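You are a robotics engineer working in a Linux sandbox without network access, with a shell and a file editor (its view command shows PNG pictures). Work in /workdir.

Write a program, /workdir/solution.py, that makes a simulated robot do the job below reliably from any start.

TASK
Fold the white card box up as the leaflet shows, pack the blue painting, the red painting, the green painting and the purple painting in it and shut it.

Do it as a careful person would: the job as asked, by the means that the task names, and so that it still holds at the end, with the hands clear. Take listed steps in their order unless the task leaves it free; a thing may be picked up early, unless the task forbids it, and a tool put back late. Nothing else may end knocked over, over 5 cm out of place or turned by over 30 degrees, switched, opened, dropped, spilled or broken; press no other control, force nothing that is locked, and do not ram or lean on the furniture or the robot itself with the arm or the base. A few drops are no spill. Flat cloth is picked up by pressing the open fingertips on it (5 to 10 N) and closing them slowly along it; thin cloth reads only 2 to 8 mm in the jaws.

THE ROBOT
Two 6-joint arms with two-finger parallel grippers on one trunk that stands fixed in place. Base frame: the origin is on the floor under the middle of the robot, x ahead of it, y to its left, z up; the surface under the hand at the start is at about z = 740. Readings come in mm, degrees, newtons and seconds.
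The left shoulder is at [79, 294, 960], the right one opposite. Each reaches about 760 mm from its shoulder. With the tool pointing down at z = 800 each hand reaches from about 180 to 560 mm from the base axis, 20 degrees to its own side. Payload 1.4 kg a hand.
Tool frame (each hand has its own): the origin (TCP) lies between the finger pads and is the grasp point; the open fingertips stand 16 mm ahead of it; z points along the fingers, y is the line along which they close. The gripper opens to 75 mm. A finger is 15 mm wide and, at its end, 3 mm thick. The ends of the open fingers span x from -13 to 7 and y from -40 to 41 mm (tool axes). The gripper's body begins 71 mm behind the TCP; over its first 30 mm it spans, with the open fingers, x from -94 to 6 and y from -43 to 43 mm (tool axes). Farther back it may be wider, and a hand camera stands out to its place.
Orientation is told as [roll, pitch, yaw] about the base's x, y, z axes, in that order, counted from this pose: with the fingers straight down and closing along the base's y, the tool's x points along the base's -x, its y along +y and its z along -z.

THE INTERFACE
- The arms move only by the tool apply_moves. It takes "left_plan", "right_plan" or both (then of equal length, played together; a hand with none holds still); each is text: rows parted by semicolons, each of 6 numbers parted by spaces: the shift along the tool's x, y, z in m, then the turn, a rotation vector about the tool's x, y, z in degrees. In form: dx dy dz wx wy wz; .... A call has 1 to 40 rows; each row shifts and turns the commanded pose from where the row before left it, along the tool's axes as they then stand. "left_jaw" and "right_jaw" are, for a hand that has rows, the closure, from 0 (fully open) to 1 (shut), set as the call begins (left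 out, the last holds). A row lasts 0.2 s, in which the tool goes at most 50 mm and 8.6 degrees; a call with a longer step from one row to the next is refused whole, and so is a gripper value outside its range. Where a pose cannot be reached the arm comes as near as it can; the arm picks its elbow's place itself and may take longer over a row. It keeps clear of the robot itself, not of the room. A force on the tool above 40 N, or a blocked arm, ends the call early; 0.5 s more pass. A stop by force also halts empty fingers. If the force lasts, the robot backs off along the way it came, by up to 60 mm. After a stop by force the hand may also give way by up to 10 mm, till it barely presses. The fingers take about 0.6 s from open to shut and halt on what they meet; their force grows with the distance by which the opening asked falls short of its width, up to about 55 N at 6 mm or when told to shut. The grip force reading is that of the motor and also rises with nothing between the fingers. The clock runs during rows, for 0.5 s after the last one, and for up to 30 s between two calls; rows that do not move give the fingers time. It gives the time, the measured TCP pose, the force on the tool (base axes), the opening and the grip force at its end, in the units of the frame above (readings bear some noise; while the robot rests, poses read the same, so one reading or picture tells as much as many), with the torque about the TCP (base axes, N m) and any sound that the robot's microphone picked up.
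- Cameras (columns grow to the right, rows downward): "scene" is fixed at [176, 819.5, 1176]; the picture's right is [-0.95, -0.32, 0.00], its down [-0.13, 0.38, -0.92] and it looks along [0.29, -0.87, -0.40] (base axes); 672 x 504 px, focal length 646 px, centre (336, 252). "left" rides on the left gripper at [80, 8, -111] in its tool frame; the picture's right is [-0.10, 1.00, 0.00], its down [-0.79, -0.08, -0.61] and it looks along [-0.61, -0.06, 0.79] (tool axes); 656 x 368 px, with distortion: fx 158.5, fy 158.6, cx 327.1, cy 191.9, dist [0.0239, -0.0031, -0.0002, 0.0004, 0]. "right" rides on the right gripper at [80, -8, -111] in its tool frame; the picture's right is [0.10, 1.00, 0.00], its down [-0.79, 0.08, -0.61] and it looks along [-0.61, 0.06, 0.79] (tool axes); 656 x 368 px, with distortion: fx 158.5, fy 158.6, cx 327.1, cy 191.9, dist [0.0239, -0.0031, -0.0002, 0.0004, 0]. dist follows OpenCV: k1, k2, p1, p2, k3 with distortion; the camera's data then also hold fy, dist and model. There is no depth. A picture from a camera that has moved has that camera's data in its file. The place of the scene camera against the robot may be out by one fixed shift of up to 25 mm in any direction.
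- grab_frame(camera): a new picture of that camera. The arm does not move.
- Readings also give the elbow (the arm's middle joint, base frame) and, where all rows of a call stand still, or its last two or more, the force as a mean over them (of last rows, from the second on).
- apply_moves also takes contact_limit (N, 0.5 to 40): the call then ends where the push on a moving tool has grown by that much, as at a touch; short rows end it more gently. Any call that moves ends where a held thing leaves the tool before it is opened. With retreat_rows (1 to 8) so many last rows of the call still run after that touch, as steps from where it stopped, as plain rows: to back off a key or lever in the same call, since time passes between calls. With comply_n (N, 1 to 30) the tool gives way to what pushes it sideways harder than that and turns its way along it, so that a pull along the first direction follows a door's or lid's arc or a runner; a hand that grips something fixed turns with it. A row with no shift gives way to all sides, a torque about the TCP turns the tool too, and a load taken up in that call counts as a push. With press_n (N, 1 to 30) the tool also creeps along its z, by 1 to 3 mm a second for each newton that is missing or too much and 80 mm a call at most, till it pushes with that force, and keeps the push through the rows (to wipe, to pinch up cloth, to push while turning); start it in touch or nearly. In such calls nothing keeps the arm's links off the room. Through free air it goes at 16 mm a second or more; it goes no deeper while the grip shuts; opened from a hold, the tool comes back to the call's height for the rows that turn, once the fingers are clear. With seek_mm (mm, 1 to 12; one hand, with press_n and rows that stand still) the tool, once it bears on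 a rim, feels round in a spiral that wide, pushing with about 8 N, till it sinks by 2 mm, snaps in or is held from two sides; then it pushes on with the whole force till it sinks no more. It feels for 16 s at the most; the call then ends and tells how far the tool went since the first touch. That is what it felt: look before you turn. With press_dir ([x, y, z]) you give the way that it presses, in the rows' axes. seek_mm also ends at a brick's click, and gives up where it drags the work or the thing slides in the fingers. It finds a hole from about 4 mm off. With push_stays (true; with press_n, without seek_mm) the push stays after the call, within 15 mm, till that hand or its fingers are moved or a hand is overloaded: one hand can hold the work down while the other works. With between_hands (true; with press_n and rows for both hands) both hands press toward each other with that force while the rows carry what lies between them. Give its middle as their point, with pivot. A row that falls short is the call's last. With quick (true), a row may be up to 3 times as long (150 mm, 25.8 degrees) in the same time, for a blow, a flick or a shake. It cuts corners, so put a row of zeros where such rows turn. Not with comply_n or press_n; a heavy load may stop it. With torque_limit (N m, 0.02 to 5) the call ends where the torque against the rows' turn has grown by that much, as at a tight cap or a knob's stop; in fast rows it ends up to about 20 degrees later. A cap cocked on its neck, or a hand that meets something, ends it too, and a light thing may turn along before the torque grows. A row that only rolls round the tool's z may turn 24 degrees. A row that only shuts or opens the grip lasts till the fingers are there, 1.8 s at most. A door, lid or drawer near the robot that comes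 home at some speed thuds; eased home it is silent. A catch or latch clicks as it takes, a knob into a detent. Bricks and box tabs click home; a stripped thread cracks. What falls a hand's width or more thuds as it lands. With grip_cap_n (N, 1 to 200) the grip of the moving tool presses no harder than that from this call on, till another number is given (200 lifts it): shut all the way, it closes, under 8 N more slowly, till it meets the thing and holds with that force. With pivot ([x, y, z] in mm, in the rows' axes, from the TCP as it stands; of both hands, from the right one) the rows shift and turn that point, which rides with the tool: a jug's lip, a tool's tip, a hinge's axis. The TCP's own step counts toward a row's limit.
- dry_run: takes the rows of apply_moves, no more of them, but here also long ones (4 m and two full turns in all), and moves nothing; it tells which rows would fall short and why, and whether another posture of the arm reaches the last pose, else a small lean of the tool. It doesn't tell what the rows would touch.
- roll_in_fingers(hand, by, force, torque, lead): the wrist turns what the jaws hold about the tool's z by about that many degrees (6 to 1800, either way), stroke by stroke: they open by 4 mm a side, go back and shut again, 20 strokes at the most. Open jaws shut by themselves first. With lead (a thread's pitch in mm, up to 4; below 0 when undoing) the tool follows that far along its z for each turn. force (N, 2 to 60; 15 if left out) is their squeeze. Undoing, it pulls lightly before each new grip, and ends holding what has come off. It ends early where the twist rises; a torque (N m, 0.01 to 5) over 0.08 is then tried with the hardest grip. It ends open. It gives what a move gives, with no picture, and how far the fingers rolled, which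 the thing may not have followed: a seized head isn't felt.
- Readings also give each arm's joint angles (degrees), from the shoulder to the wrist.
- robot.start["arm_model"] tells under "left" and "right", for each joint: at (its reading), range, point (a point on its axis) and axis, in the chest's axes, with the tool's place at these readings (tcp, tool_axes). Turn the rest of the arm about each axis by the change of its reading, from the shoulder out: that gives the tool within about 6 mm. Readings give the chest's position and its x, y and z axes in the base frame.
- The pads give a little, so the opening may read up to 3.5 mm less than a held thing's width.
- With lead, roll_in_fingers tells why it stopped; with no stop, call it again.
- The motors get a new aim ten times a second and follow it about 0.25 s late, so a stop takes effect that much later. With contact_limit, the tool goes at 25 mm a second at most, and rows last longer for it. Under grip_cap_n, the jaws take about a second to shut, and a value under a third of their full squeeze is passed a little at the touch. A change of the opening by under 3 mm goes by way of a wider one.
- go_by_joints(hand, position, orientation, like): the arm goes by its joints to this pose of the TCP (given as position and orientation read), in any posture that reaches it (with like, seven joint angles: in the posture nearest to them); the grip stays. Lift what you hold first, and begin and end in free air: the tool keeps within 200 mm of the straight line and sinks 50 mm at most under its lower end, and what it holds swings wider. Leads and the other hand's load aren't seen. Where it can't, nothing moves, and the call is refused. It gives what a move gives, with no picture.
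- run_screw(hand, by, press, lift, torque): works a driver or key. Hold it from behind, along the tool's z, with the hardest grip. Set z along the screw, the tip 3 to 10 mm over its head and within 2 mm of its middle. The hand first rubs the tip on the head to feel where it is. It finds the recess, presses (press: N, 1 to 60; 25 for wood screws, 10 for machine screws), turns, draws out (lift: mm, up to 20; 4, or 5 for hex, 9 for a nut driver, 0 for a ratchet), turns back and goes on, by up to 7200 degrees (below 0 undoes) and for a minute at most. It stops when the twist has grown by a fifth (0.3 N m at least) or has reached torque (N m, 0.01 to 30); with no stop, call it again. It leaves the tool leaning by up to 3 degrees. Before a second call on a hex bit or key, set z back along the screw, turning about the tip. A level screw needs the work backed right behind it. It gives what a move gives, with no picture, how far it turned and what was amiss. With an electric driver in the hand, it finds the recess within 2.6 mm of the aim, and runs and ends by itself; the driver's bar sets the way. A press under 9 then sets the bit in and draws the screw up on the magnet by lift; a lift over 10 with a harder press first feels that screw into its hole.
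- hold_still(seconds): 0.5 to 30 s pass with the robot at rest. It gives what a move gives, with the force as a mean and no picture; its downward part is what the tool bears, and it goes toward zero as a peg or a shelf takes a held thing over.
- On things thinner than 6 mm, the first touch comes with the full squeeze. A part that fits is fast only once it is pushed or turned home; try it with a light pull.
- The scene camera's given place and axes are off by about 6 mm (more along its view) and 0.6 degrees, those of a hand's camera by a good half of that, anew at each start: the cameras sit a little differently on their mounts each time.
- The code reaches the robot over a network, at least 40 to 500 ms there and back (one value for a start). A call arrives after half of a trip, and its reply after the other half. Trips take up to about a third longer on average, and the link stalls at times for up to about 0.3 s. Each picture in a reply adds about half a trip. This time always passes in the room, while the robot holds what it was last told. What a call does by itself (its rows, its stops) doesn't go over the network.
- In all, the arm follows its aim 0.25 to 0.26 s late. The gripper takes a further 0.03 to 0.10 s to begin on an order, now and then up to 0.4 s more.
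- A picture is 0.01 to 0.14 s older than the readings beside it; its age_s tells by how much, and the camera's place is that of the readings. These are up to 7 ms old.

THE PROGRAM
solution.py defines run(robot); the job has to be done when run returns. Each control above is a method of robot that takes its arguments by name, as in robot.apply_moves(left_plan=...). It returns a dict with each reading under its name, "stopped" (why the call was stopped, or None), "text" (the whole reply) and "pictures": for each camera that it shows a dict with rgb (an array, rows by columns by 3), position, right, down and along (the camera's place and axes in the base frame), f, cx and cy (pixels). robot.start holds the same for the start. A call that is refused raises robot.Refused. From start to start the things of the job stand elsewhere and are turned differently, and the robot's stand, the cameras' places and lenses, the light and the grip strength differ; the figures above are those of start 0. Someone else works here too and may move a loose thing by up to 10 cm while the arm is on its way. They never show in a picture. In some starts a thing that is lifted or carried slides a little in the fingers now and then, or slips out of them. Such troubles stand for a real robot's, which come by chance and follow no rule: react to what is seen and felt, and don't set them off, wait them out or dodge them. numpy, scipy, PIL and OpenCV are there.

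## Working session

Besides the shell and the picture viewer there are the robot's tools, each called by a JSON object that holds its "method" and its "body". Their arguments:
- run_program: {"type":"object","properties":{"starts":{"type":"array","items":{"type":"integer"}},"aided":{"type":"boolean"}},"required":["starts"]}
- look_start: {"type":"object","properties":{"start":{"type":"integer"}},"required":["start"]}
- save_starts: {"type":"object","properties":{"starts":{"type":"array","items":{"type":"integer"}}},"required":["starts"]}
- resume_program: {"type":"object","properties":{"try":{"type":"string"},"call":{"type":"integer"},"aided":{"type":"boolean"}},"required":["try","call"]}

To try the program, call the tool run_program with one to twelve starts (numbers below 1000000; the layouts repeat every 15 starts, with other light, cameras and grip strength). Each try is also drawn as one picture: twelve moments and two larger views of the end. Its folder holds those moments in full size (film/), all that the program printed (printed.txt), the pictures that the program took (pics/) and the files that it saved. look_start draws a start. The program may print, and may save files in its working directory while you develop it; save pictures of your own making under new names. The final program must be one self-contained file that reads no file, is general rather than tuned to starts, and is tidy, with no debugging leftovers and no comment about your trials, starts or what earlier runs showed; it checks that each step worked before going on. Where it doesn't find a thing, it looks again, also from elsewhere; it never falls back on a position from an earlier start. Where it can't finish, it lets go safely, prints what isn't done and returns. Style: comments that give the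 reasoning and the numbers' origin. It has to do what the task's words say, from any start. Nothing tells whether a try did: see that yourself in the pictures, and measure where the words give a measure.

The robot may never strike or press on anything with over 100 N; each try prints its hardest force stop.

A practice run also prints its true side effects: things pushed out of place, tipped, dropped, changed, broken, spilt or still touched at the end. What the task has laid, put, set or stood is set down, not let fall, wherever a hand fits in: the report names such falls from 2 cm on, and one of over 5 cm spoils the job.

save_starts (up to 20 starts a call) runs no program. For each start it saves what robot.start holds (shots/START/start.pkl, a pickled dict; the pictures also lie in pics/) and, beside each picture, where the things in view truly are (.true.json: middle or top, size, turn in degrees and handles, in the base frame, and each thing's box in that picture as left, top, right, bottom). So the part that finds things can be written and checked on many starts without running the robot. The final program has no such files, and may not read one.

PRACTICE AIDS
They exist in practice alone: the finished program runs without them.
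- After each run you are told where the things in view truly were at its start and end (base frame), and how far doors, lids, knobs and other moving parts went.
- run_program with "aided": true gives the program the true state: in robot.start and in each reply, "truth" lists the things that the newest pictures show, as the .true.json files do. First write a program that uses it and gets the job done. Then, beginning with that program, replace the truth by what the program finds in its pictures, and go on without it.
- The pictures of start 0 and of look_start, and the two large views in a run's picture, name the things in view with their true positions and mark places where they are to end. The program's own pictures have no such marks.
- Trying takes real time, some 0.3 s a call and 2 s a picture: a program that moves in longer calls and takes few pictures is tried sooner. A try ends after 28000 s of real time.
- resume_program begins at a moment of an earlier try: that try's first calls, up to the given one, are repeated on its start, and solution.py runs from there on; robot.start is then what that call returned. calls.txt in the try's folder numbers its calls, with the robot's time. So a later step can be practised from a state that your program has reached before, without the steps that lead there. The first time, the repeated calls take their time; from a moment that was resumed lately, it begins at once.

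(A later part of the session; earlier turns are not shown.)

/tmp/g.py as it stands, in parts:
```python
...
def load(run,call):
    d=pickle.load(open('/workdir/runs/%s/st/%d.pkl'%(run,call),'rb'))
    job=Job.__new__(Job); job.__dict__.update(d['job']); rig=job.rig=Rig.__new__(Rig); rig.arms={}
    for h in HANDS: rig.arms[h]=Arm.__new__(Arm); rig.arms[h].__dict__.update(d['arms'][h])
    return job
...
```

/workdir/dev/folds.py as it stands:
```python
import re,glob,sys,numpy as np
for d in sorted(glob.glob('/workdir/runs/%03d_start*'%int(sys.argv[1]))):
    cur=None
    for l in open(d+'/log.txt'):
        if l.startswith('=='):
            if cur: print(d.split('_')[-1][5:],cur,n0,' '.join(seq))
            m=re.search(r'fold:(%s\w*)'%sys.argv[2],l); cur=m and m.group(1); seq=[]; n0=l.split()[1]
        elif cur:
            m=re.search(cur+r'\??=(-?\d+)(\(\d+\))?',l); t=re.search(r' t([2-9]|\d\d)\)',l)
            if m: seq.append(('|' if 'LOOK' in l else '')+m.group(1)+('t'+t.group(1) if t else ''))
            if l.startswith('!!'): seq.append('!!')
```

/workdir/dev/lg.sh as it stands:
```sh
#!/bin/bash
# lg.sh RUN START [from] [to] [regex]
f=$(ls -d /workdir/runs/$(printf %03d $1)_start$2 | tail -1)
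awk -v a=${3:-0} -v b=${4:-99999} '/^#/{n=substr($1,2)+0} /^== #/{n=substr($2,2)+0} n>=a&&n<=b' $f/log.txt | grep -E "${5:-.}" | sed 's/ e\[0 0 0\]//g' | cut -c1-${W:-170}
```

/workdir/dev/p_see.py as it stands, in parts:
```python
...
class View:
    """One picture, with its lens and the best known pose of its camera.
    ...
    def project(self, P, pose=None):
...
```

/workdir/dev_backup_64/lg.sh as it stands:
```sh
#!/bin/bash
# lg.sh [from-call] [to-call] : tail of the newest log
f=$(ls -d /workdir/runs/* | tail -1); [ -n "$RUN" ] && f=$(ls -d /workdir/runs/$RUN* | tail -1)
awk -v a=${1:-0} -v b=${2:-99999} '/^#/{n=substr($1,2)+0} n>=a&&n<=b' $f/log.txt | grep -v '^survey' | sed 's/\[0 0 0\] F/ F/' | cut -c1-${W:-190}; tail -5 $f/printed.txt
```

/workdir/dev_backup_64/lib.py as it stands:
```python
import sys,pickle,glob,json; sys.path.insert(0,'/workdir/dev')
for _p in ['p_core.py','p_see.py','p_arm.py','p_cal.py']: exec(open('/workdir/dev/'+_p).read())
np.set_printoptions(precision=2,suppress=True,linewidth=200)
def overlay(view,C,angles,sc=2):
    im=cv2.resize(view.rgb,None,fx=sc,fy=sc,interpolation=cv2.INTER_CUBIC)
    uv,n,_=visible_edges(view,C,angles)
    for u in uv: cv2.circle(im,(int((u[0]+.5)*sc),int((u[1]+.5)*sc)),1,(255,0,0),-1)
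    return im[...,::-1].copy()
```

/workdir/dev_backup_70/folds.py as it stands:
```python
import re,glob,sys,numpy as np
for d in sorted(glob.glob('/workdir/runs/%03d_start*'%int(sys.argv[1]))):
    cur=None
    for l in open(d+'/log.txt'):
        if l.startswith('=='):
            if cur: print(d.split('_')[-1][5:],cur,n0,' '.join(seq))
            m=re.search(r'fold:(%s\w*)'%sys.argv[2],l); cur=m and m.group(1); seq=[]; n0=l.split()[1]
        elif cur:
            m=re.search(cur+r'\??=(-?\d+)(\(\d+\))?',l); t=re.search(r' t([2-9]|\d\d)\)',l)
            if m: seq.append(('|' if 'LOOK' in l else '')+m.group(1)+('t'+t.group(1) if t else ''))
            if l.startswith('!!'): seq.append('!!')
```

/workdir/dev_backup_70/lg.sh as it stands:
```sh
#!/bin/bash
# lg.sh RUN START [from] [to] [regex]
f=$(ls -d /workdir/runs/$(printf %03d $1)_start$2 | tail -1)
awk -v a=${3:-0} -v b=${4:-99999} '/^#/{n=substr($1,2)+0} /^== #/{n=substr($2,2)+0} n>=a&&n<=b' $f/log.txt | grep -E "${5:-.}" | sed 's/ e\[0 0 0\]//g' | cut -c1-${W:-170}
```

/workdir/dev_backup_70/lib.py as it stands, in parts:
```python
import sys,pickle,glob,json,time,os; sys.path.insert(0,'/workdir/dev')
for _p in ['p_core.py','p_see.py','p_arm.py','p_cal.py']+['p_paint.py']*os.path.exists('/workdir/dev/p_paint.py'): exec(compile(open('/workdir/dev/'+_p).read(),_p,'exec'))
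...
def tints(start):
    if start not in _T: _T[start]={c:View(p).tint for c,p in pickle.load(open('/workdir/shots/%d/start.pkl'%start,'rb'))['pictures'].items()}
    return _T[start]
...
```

View /tmp/a.png

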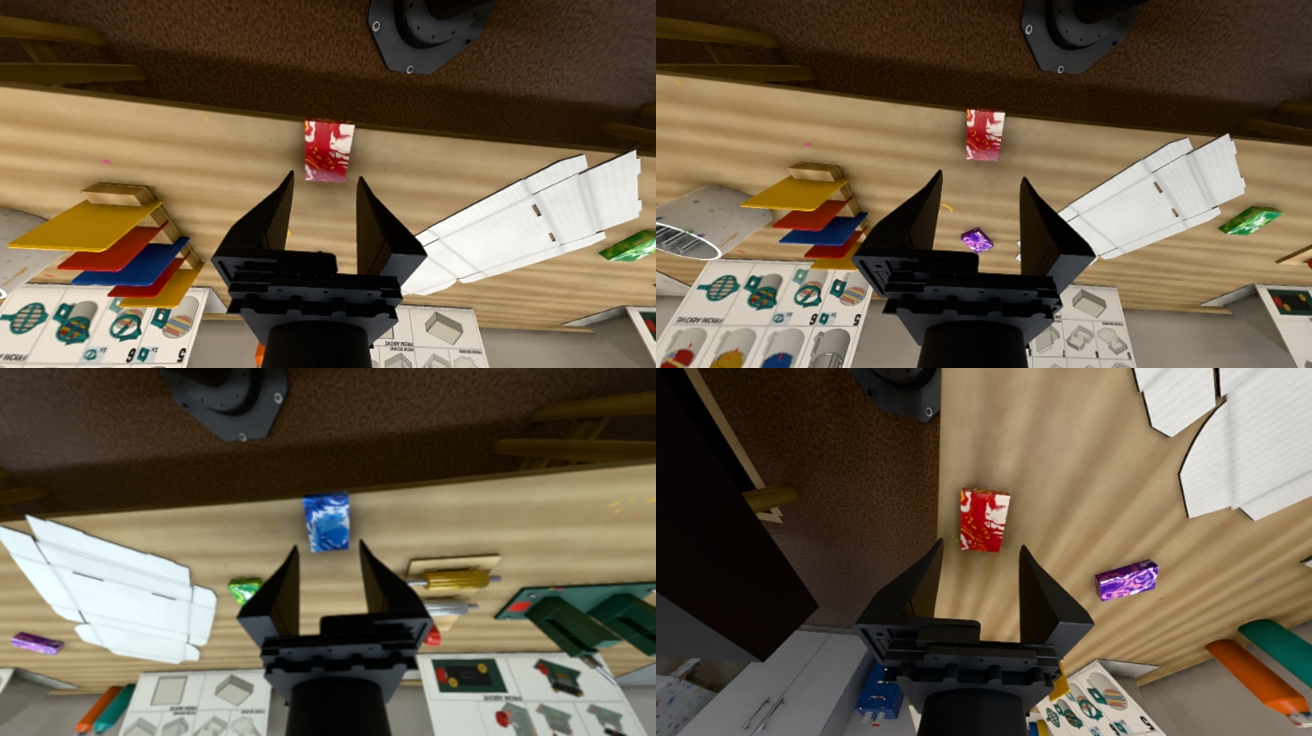

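```bash
cd /workdir/dev; cat lib.py | head -40; cat > /tmp/edge.py <<'E'
import sys; sys.path.insert(0,'/workdir/dev')
from lib import *
tiles=[]
for s in range(15):
    st=pickle.load(open('/workdir/shots/%d/start.pkl'%s,'rb'))
    v=View(st['pictures']['left'])
    xs=np.arange(100,500,2.0); ys=np.arange(-300,600,4.0)
    P=np.stack([*np.meshgrid(xs,ys),np.full((len(ys),len(xs)),740.0)],-1)
    uv=v.project(P).astype(np.float32)
    im=cv2.remap(np.asarray(st['pictures']['left']['rgb']),uv[...,0],uv[...,1],cv2.INTER_LINEAR)
    for x in (200,250,300): im[::3,(x-100)//2]=(255,0,0)
    cv2.putText(im,str(s),(5,20),0,.7,(0,255,255),2); tiles.append(im)
cv2.imwrite('/tmp/a.png',np.vstack([np.hstack(tiles[i:i+5]) for i in (0,5,10)])[...,::-1])
E
python3 /tmp/edge.py
```

```text
import sys,pickle,glob,json,time,os; sys.path.insert(0,'/workdir/dev')
for _p in ['p_core.py','p_see.py','p_arm.py','p_cal.py']+['p_paint.py']*os.path.exists('/workdir/dev/p_paint.py'): exec(compile(open('/workdir/dev/'+_p).read(),_p,'exec'))
np.set_printoptions(precision=1,suppress=True,linewidth=200)
ALL=np.ones(len(NAMES),bool)
def overlay(view,B,angles,pose=None,sc=2):
    im=cv2.resize(np.clip(view.rgb,0,255).astype(np.uint8),None,fx=sc,fy=sc,interpolation=cv2.INTER_CUBIC)
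    k,P,uv,n,kind=visible_edges(view,view.pose if pose is None else pose,placed(B,angles),ALL)
    if len(k):
        e=edge_steps(view,uv,n,kind,1)[1].max(1)
        for u,v,c in zip(uv,e,kind): cv2.circle(im,(int((u[0]+.5)*sc),int((u[1]+.5)*sc)),2,[(0,200,0),(0,255,255),(0,80,255)][c] if v>0.07 else (255,0,0),-1)
    return im[...,::-1].copy()
def sheet(ims,cols,sc=1):
    ims=[cv2.resize(i,None,fx=sc,fy=sc,interpolation=cv2.INTER_AREA) for i in ims]
    H=max(i.shape[0] for i in ims);W=max(i.shape[1] for i in ims)
    S=np.zeros((H*((len(ims)+cols-1)//cols),W*cols,3),np.uint8)
    for k,im in enumerate(ims): S[k//cols*H:k//cols*H+im.shape[0],k%cols*W:k%cols*W+im.shape[1]]=im
    cv2.imwrite('/tmp/a.png',S)
_T={}
def tints(start):
    if start not in _T: _T[start]={c:View(p).tint for c,p in pickle.load(open('/workdir/shots/%d/start.pkl'%start,'rb'))['pictures'].items()}
    return _T[start]
def snap(f):
    d=pickle.load(open(f,'rb'))
    if 'png' in d['pic']: d['pic']['rgb']=cv2.imdecode(d['pic']['png'],1)
    d['view']=View(d['pic'],d['tint'] if 'tint' in d else tints(int(f.split('start')[1].split('/')[0]))[d['cam']],d['pose'],[(d['tips'][h],d['widths'][h]) for h in HANDS] if d['cam']!='scene' else None); d['n']=int(f.split('snap_')[1][:-4]); return d
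def groups(run):
    out=[];last=-9
    for f in sorted(glob.glob('/workdir/runs/%03d_*/snap_*.pkl'%run),key=lambda f:int(f.split('snap_')[1][:-4])):
        n=int(f.split('snap_')[1][:-4])
        if n!=last+1: out.append([])
        out[-1].append(f); last=n
    return out
```

View /tmp/a.png

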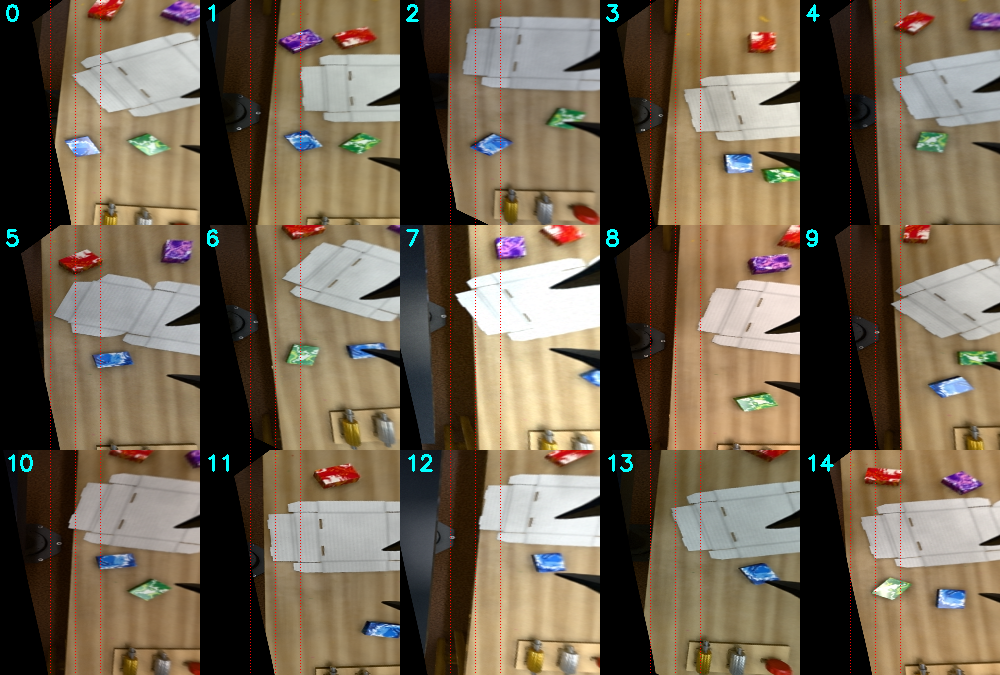

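```bash
cd /workdir/dev; W=210 ./lg.sh 71 23 428 482 'roll_f|TEXT|!!|LOOK'; echo; echo ---; W=210 ./lg.sh 71 28 396 460 'roll_f|TEXT|!!|LOOK'
```

```text
#431 LOOK 281 0.66 d0.8 2.4s move 2.4 err [-4.4 0.5] -0.1 front=16(15) top=46(45) sideL?=68(85)
== #431 t802 cpu71 roll_front
#432 roll_front r[-6 -167 78] e[2 1 -1] F[-2 0 1] w40 
#433 roll_front r[-7 -167 32] e[1 1 -1] F[0 1 1] w40 
#434 roll_front r[-7 -117 53] e[1 4 2] F[-1 -2 -1] w39 top=57 front=41
#435 roll_front r[-4 -90 57] e[5 7 0] F[-1 -2 0] w39 inner=3 top=62 front=63
#436 roll_front r[-4 -64 55] e[4 9 -1] F[1 -2 2] w39 earR=88 earL=88 top=64 front=82
#437 roll_front r[-4 -56 49] e[4 4 -4] F[1 -2 3] w39 earR=94 earL=93 inner=5 top=70 front=87
#438 roll_front r[-4 -51 40] e[4 3 -5] F[-2 -2 4] w39 earR=100 earL=99 sideL=87 inner=9 top=79 front=91 sideR=87
#439 roll_front r[-4 -51 35] e[4 1 0] F[2 -2 6] w40 sideL=90 inner=13 top=88 sideR=90
#440 roll_front r[-8 -50 15] e[0 4 -16] F[0 1 6] w40 earR=94 earL=94 sideL=92 inner=30 top=99 sideR=92
#441 roll_front r[-9 -52 16] F[0 0 0] w32 earR=92 earL=92 inner=42
 TEXT #441 ['stopped in row 5 (right hand): the held thing left the tool; the commanded pose is now the measured one']
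!! Trying again, as stopped in row 5 (right hand): the held thing left the tool; the commanded pose is now the measured one.
#446 LOOK 129 0.30 d1.3 2.6s move 16.3 err [10.7 0. ] -0.0 front?=84(72) top=49(80) inner?=16(29) sideR?=82(89) sideL=66(88)
#451 LOOK 244 0.62 d1.0 2.5s move 3.6 err [-4.6 2.2] -0.1 front=51(50) top=46(54) inner?=37(19) sideL?=70(86)
#456 LOOK 188 0.64 d1.1 2.2s move 2.0 err [-4.8 3.5] -0.4 front=49(50) top=44(54) inner?=32(19) sideL?=70(86)
#461 LOOK 314 0.76 d1.1 2.3s move 1.1 err [-5.3 2.9] -0.2 front=49(50) top=43(54) inner?=46(19) sideL?=75(86)
== #463 t865 cpu82 roll_front
#464 roll_front r[-9 -140 105] e[-1 -1 -1] F[-2 0 0] w40 l[-1 50 66] e[0 1 1] F[-1 0 0] w0 
#466 LOOK 287 0.63 d1.0 1.4s move 0.8 err [-5.3 3.5] -0.2 top?=43(54) inner?=-1(19) sideL?=72(86) earL?=93(85)
#467 roll_front l[-1 51 9] e[-1 2 0] F[0 -1 1] w0 
#468 roll_front l[-2 52 6] e[-2 2 0] F[-2 0 22] w0 
#469 roll_front r[-11 -141 59] e[-2 -1 -1] F[-2 2 1] w40 
#470 roll_front r[-11 -114 53] e[-3 8 1] F[-2 1 0] w40 
#471 roll_front r[-8 -86 57] e[0 10 0] F[0 -2 0] w40 top=56 front=63
#472 roll_front r[-8 -62 56] e[0 11 0] F[1 -1 2] w40 earR=86 earL=87 inner=21 top=64 front=71
#473 roll_front r[-7 -57 57] e[1 4 4] F[2 -3 8] w40 inner=20 top=69 front=75
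#474 roll_front r[-8 -46 56] e[0 8 12] F[-1 -2 11] w40 earR=98 earL=94 top=70 front=89
#475 roll_front r[-7 -43 54] e[0 10 19] F[-2 -2 17] w39 earR=101 earL=97 top=71 front=91 sideR=86
#476 roll_front r[-7 -42 52] e[1 12 21] F[0 -1 21] w39 sideL=87 inner=17 top=78 sideR=88
#477 roll_front r[-8 -42 50] e[0 12 19] F[1 1 27] w39 earR=94 earL=94 sideL=90 top=93 sideR=90
#478 roll_front r[-9 -42 48] e[-1 12 17] F[0 -2 30] w39 
#479 roll_front r[-7 -44 46] e[1 11 21] F[-1 -4 25] w32 top=94
!! Trying again, as the inner wall does not go down.

---
#398 LOOK 350 0.86 d0.7 1.2s move 1.9 err [-1.1 1.8] 0.1 front=14(14) top=46(46)
== #398 t844 cpu59 roll_front
#399 roll_front r[-7 -166 76] e[1 2 -1] F[-1 0 0] w40 
#400 roll_front r[-7 -167 32] e[1 1 0] F[-1 0 2] w40 
#401 roll_front r[-8 -116 54] e[0 6 2] F[-1 -2 -1] w40 top=56 front=42
#402 roll_front r[-7 -87 59] e[1 9 1] F[-1 -3 0] w40 inner=2 top=61 front=65
#403 roll_front r[-6 -64 56] e[2 9 0] F[0 -2 1] w40 earL=88 inner=4 top=67 front=79 earR=88
#404 roll_front r[-6 -54 48] e[2 7 -4] F[0 -2 2] w40 earL=94 inner=6 top=71 front=86 earR=93
#405 roll_front r[-6 -50 42] e[2 4 -3] F[-2 -1 4] w41 earL=98 inner=7 top=78 front=90 sideL=87 sideR=87 earR=98
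#406 roll_front r[-6 -50 30] e[2 3 -5] F[-2 -2 4] w40 earL=96 inner=12 top=96 sideL=91 sideR=91 earR=96
#407 roll_front r[-6 -52 15] e[1 2 -16] F[1 1 6] w37 earL=93 inner=34 top=99 earR=93
#408 roll_front r[-8 -53 15] F[-3 -1 0] w36 earL=92 inner=40 top=98 earR=92
 TEXT #408 ['stopped in row 5 (right hand): the held thing left the tool; the commanded pose is now the measured one']
!! Trying again, as stopped in row 5 (right hand): the held thing left the tool; the commanded pose is now the measured one.
#413 LOOK 443 0.92 d0.8 2.4s move 21.6 err [-1.6 2.7] 0.6 front=52(51) top=45(56) inner?=32(20)
#419 LOOK 336 0.84 d0.9 1.5s move 0.7 err [-1.9 2. ] 0.6 front=53(51) top=44(56) inner?=33(20)
#424 LOOK 230 0.72 d1.1 2.4s move 0.9 err [-1.3 1.9] 0.4 front=51(51) top=44(56) inner?=39(20)
#429 LOOK 364 0.80 d1.0 1.3s move 1.7 err [-2.2 2.3] 0.7 front=52(51) top=42(56) inner?=48(20)
#434 LOOK 280 0.63 d1.0 1.4s move 1.6 err [-2.2 3.5] 0.6 top?=42(56) inner?=0(20)
#441 LOOK 256 0.61 d1.0 1.1s move 0.6 err [-1.1 3.2] 0.4 top=40(56) inner?=-1(20)
== #441 t942 cpu71 roll_front
#442 roll_front r[-9 -138 104] e[-1 0 -1] F[-1 1 0] w40 l[1 52 69] e[0 0 2] F[0 0 1] w0 
#444 LOOK 328 0.75 d0.8 1.0s move 0.9 err [-1.2 2.7] 0.6 top?=40(56) inner?=0(20)
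#445 roll_front l[0 52 10] e[0 1 1] F[0 -1 1] w0 
#446 roll_front l[-2 51 6] e[-2 1 0] F[1 0 22] w0 
#447 roll_front r[-9 -139 58] e[0 0 -2] F[0 1 1] w40 
#448 roll_front r[-10 -113 52] e[-2 9 0] F[-1 0 0] w40 
#449 roll_front r[-8 -84 56] e[0 12 -1] F[0 0 -1] w40 top=58 front=64
#450 roll_front r[-6 -60 55] e[2 12 -1] F[-2 -3 0] w40 inner=21 top=64 front=72 earR=87
#451 roll_front r[-7 -56 56] e[1 5 4] F[1 -3 8] w40 top=68 front=78 earR=88
#452 roll_front r[-7 -45 56] e[2 8 11] F[-3 -4 14] w40 earL=99 inner=20 top=68 front=91 sideL=85 sideR=85 earR=99
#453 roll_front r[-6 -44 54] e[2 8 19] F[-2 -3 16] w40 
#454 roll_front r[-5 -44 53] e[3 9 22] F[-1 -1 23] w40 inner=18 top=73 sideL=86 sideR=86
#455 roll_front r[-6 -43 53] e[2 10 21] F[0 -1 27] w40 top=77 sideL=87 sideR=87
#456 roll_front r[-8 -44 48] e[0 9 17] F[-1 0 31] w40 inner=17 top=79
#457 roll_front r[-6 -46 48] e[2 8 23] F[-2 -4 27] w32 top=82 sideL=88 sideR=88
!! Trying again, as the inner wall does not go down.
```

```bash
cd /workdir/dev; for s in 16 21; do awk '/DONE lock_front/{f=1} /crack:wingR/{if(f)exit} f' ../runs/071_start$s/log.txt | grep -E '==|box\(|LOOK' | cut -c1-150; echo; done; python3 folds.py 71 wing | tail -40
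```

```text
== DONE lock_front #353
== #353 t754 cpu48 carry:310,0,-90
== #353 t754 cpu48 carry:347,-23,-42
#356 LOOK 327 0.69 d0.9 1.4s move 2.0 err [4.9 3.9] -0.1
#359 carry:347,-2 r[25 -40 22] e[-4 -1 -5] F[1 1 -1] w2 back=-0 box(339 -33 753 y-42 t3)
#360 carry:347,-2 r[94 8 21] e[-3 -2 -2] F[0 -1 0] w30 box(339 -33 742 y-42 t0)
#363 LOOK 375 0.72 d0.9 1.3s move 4.9 err [5.4 4.3] -0.6
== #363 t776 cpu51 carry:310,0,-90
#366 LOOK 334 0.73 d1.0 1.3s move 1.4 err [5.6 5.4] -0.4
#368 carry:310,0, r[94 -1 17] e[0 0 -2] F[0 -1 1] w2 box(340 -33 745 y-43 t2)
#369 carry:310,0, r[18 -76 22] e[0 -4 -3] F[0 0 -2] w2 box(302 -10 749 y-90 t1)
#370 carry:310,0, r[92 2 20] e[1 -1 -1] F[0 2 0] w30 box(302 -10 742 y-90 t0)
#373 LOOK 320 0.80 d1.0 1.4s move 3.1 err [5.3 3.9] -0.0

== DONE lock_front #410
== #410 t909 cpu70 carry:310,0,-90
== #410 t909 cpu71 carry:345,-21,-42
#413 LOOK 322 0.77 d0.9 1.4s move 2.0 err [1.7 -7.4] -0.3
#415 carry:345,-2 r[89 10 19] e[-4 3 -3] F[-1 -1 0] w2 box(376 -41 746 y7 t3)
#416 carry:345,-2 r[30 -37 24] e[-3 2 -3] F[3 1 -2] w2 back=-0 box(338 -21 750 y-41 t2)
#417 carry:345,-2 r[94 7 21] e[-4 0 -2] F[0 0 1] w30 box(338 -21 742 y-41 t0)
#420 LOOK 378 0.73 d0.9 1.3s move 6.9 err [2.6 -6.3] -0.6
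== #420 t933 cpu74 carry:310,0,-90
#423 LOOK 339 0.74 d0.9 1.0s move 0.6 err [2.6 -5.7] -0.6
#425 carry:310,0, r[92 -3 16] e[-2 -2 -4] F[0 0 0] w2 box(338 -21 744 y-41 t2)
#426 carry:310,0, r[22 -73 23] e[0 -2 -2] F[0 2 -2] w2 box(308 1 750 y-89 t1)
#427 carry:310,0, r[93 0 18] e[1 -1 -2] F[1 -1 1] w30 box(308 1 742 y-89 t0)
#430 LOOK 301 0.80 d1.0 0.1s move 3.9 err [2.4 -5.1] -0.5

16 wingR #411 33 36 58 82 45 41 89 108 135 156 172 98 |98
16 wingL #436 10 40 56 78 40 38 81 98 119 139 160 172 98 |97
17 wingR #441 36 40 61 84 43 41 84 96 114 137 158 172 97 |97
17 wingL #467 8 30 51 71 84 44 41 |40
17 wingL #491 |41
17 wingL #506 |40
18 wingR #518 15 50 51 68 84 44 42 82 99 122 144 169 172 96 |96
18 wingL #543 14 56 69 85 47 42 92 108 128 148 172 97 |95
19 wingR #550 |13 42 52t3 62 81 43 39 88 106 125 148 172 98 |98
19 wingL #574 11 40 53 71 85 46 42 |41
19 wingL #597 |41
19 wingL #611 84 100 109 125 137 163 172 95 |94
21 wingR #468 21 54 62 79 40 39 84 98 119 139 161 172 98 |98
21 wingL #494 9 33 42 63 85 44 42 87 105 123 151 172 98 |98
26 wingR #541 39 60 84 44 41 85 102 121 145 172 97 |97
26 wingL #566 7 34 57 67 82 42 40 |44
26 wingL #589 |39
26 wingL #604 35 45 55t3 66 80 44 42 43 |42
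27 wingR #435 14 42 54 69 84 47 42 84 104 113 131 145 172 97 |97
27 wingL #461 13 40 57 72 85 46 42 91 108 120 140 158 172 97 |96
```

```bash
cd /workdir/dev; W=150 ./lg.sh 71 17 474 506 'fold|LOOK'; echo; W=150 ./lg.sh 71 17 448 466 'fold'; echo; W=150 ./lg.sh 71 22 155 185 'fold|LOOK'
```

```text
#474 fold:wingL l[-121 190 7] e[-4 0 -1] F[0 -3 6] w30 
#475 fold:wingL l[-104 191 7] e[3 1 0] F[-6 -3 2] w30 wingL=8
#476 fold:wingL l[-100 192 21] e[4 2 5] F[-7 -1 -2] w31 wingL=30
#477 fold:wingL l[-98 192 18] e[-7 3 -2] F[-8 0 0] w31 
#478 fold:wingL l[-86 193 21] e[2 3 1] F[-8 0 2] w30 wingL=51
#479 fold:wingL l[-77 193 22] e[2 3 3] F[-6 -3 0] w30 wingL=71
#480 fold:wingL l[-72 195 19] e[2 5 2] F[-8 -6 0] w30 wingL=84
#481 fold:wingL l[-89 190 14] e[-3 2 -6] F[0 2 0] w30 wingL=44
#482 fold:wingL l[-103 191 24] e[1 0 0] F[0 -4 0] w30 wingL=41
#483 fold:wingL l[-50 196 48] e[28 7 18] F[0 -2 0] w30 
#484 fold:wingL l[-65 185 6] e[-12 -5 -19] F[0 0 3] w30 
#485 fold:wingL l[-55 186 7] e[-9 -4 -4] F[-4 -3 7] w30 
#486 fold:wingL l[-52 188 7] e[-7 -2 -4] F[-3 3 17] w30 
#487 fold:wingL l[-88 191 68] e[-2 2 -1] F[0 1 -1] w30 
#488 fold:wingL r[51 186 21] e[1 -4 -4] F[0 -1 -1] w0 
#489 fold:wingL r[50 188 70] e[0 -2 -6] F[1 -2 -1] w0 
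#491 LOOK 332 0.74 d0.8 1.3s move 1.4 err [-9.3 1.3] 0.3 wingL=40(41)
== #491 t880 cpu54 fold:wingL
#492 fold:wingL l[-108 193 62] e[-2 4 0] F[1 1 0] w30 r[49 186 60] e[1 -3 -6] F[2 -5 0] w0 
#494 LOOK 311 0.71 d0.8 1.4s move 0.3 err [-9.2 1. ] 0.3
#495 fold:wingL r[48 187 8] e[0 -2 -1] F[0 0 0] w0 
#496 fold:wingL r[48 188 5] e[0 -1 -1] F[-1 0 21] w0 
#497 fold:wingL l[-108 192 25] e[-1 3 4] F[-2 -3 1] w30 
#498 fold:wingL l[-52 197 51] e[30 8 22] F[0 -2 0] w30 
#499 fold:wingL l[-68 183 6] e[-13 -6 -19] F[-1 -3 3] w30 
#500 fold:wingL l[-50 189 7] e[-2 0 -3] F[-4 -3 4] w30 
#501 fold:wingL l[-48 190 7] e[-1 1 -4] F[-2 2 14] w30 
#502 fold:wingL l[-87 189 69] e[0 1 -1] F[0 -1 -1] w30 
#503 fold:wingL r[50 186 22] e[2 -3 -4] F[0 1 -1] w0 
#504 fold:wingL r[49 187 73] e[2 -2 -3] F[-1 -1 0] w0 
#506 LOOK 339 0.75 d0.8 1.5s move 0.4 err [-9.3 1.3] 0.3 wingL=41(41)
== #506 t908 cpu58 fold:wingL

#448 fold:wingR r[121 191 9] e[3 -3 0] F[0 -1 4] w30 
#449 fold:wingR r[103 191 8] e[-5 -4 0] F[6 -4 4] w31 
#450 fold:wingR r[98 191 22] e[-7 -4 5] F[6 1 -2] w31 wingR=36
#451 fold:wingR r[92 191 18] e[6 -3 -3] F[8 -4 -1] w31 wingR=40
#452 fold:wingR r[82 191 23] e[-1 -3 3] F[6 -3 1] w31 wingR=61
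#453 fold:wingR r[73 192 21] e[-2 -3 3] F[6 -3 2] w31 wingR=84
#454 fold:wingR r[90 192 16] e[2 -2 -4] F[-1 2 -1] w30 wingR=43
#455 fold:wingR r[106 194 22] e[0 -1 -3] F[0 -1 -1] w30 wingR=41
#456 fold:wingR r[76 193 32] e[-4 -2 1] F[5 0 0] w31 wingR=84
#457 fold:wingR r[69 192 32] e[2 -3 0] F[5 -3 2] w31 wingR=96
#458 fold:wingR r[62 192 30] e[1 -3 0] F[3 -1 3] w31 wingR=114
#459 fold:wingR r[53 193 25] e[-2 -2 -1] F[5 -3 3] w31 wingR=137
#460 fold:wingR r[47 193 17] e[-1 -2 0] F[2 0 3] w30 wingR=158
#461 fold:wingR r[45 193 11] e[-2 -2 -1] F[4 2 13] w30 wingR=172
#462 fold:wingR r[44 194 11] e[-2 -1 0] F[5 -3 15] w30 
#463 fold:wingR r[88 191 65] e[1 -3 -5] F[1 -2 -1] w30 wingR=97
#464 fold:wingR l[-52 191 22] e[-2 3 -2] F[1 1 -1] w0 
#465 fold:wingR l[-52 192 73] e[-3 4 -1] F[-1 -1 -2] w0 

#165 LOOK 391 0.92 d0.7 0.1s move 1.1 err [-7.5 -0.2] -0.1
== #165 t293 cpu20 fold:sideR
#166 fold:sideR r[132 2 56] e[1 1 -3] F[-1 0 0] w29 l[-48 2 68] e[0 2 1] F[1 -1 1] w0 
#168 LOOK 444 0.93 d0.8 0.1s move 1.1 err [-7.9 -1.1] -0.1
#169 fold:sideR l[-49 -2 9] e[0 -2 0] F[0 -1 0] w0 
#170 fold:sideR l[-49 0 7] e[1 -1 1] F[0 0 23] w0 
#171 fold:sideR r[132 0 12] e[2 -1 -1] F[0 0 1] w29 
#172 fold:sideR r[134 -4 8] e[4 -4 0] F[3 -1 6] w29 
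#173 fold:sideR r[114 2 9] e[-4 2 1] F[6 -1 1] w30 
#174 fold:sideR r[103 3 30] e[-14 3 10] F[3 0 -4] w30 sideR=47
#175 fold:sideR r[95 0 15] e[7 0 -5] F[5 0 1] w30 
#176 fold:sideR r[88 -1 19] e[2 -1 -1] F[6 -1 0] w30 sideR=62
#177 fold:sideR r[83 0 18] e[1 0 0] F[6 -1 -2] w30 sideR=74
#178 fold:sideR r[79 0 17] e[1 0 0] F[7 -1 0] w30 sideR=84
#179 fold:sideR r[100 -2 20] e[2 -1 -1] F[-2 1 -1] w29 sideR=43
#180 fold:sideR r[115 1 29] e[-1 0 1] F[2 0 -1] w29 sideR=42
#181 fold:sideR r[80 2 42] e[-4 1 3] F[4 0 -1] w30 sideR=87
#182 fold:sideR r[68 2 41] e[-1 2 2] F[4 -1 1] w30 sideR=106
#183 fold:sideR r[56 2 35] e[-2 2 0] F[5 0 2] w30 sideR=127
#184 fold:sideR r[50 1 30] e[1 1 4] F[8 0 7] w30 sideR=140 heelR=-10 earR=-10
#185 fold:sideR r[47 1 27] e[0 1 2] F[7 0 9] w30 sideR=144 heelR=-22 earR=-22
```

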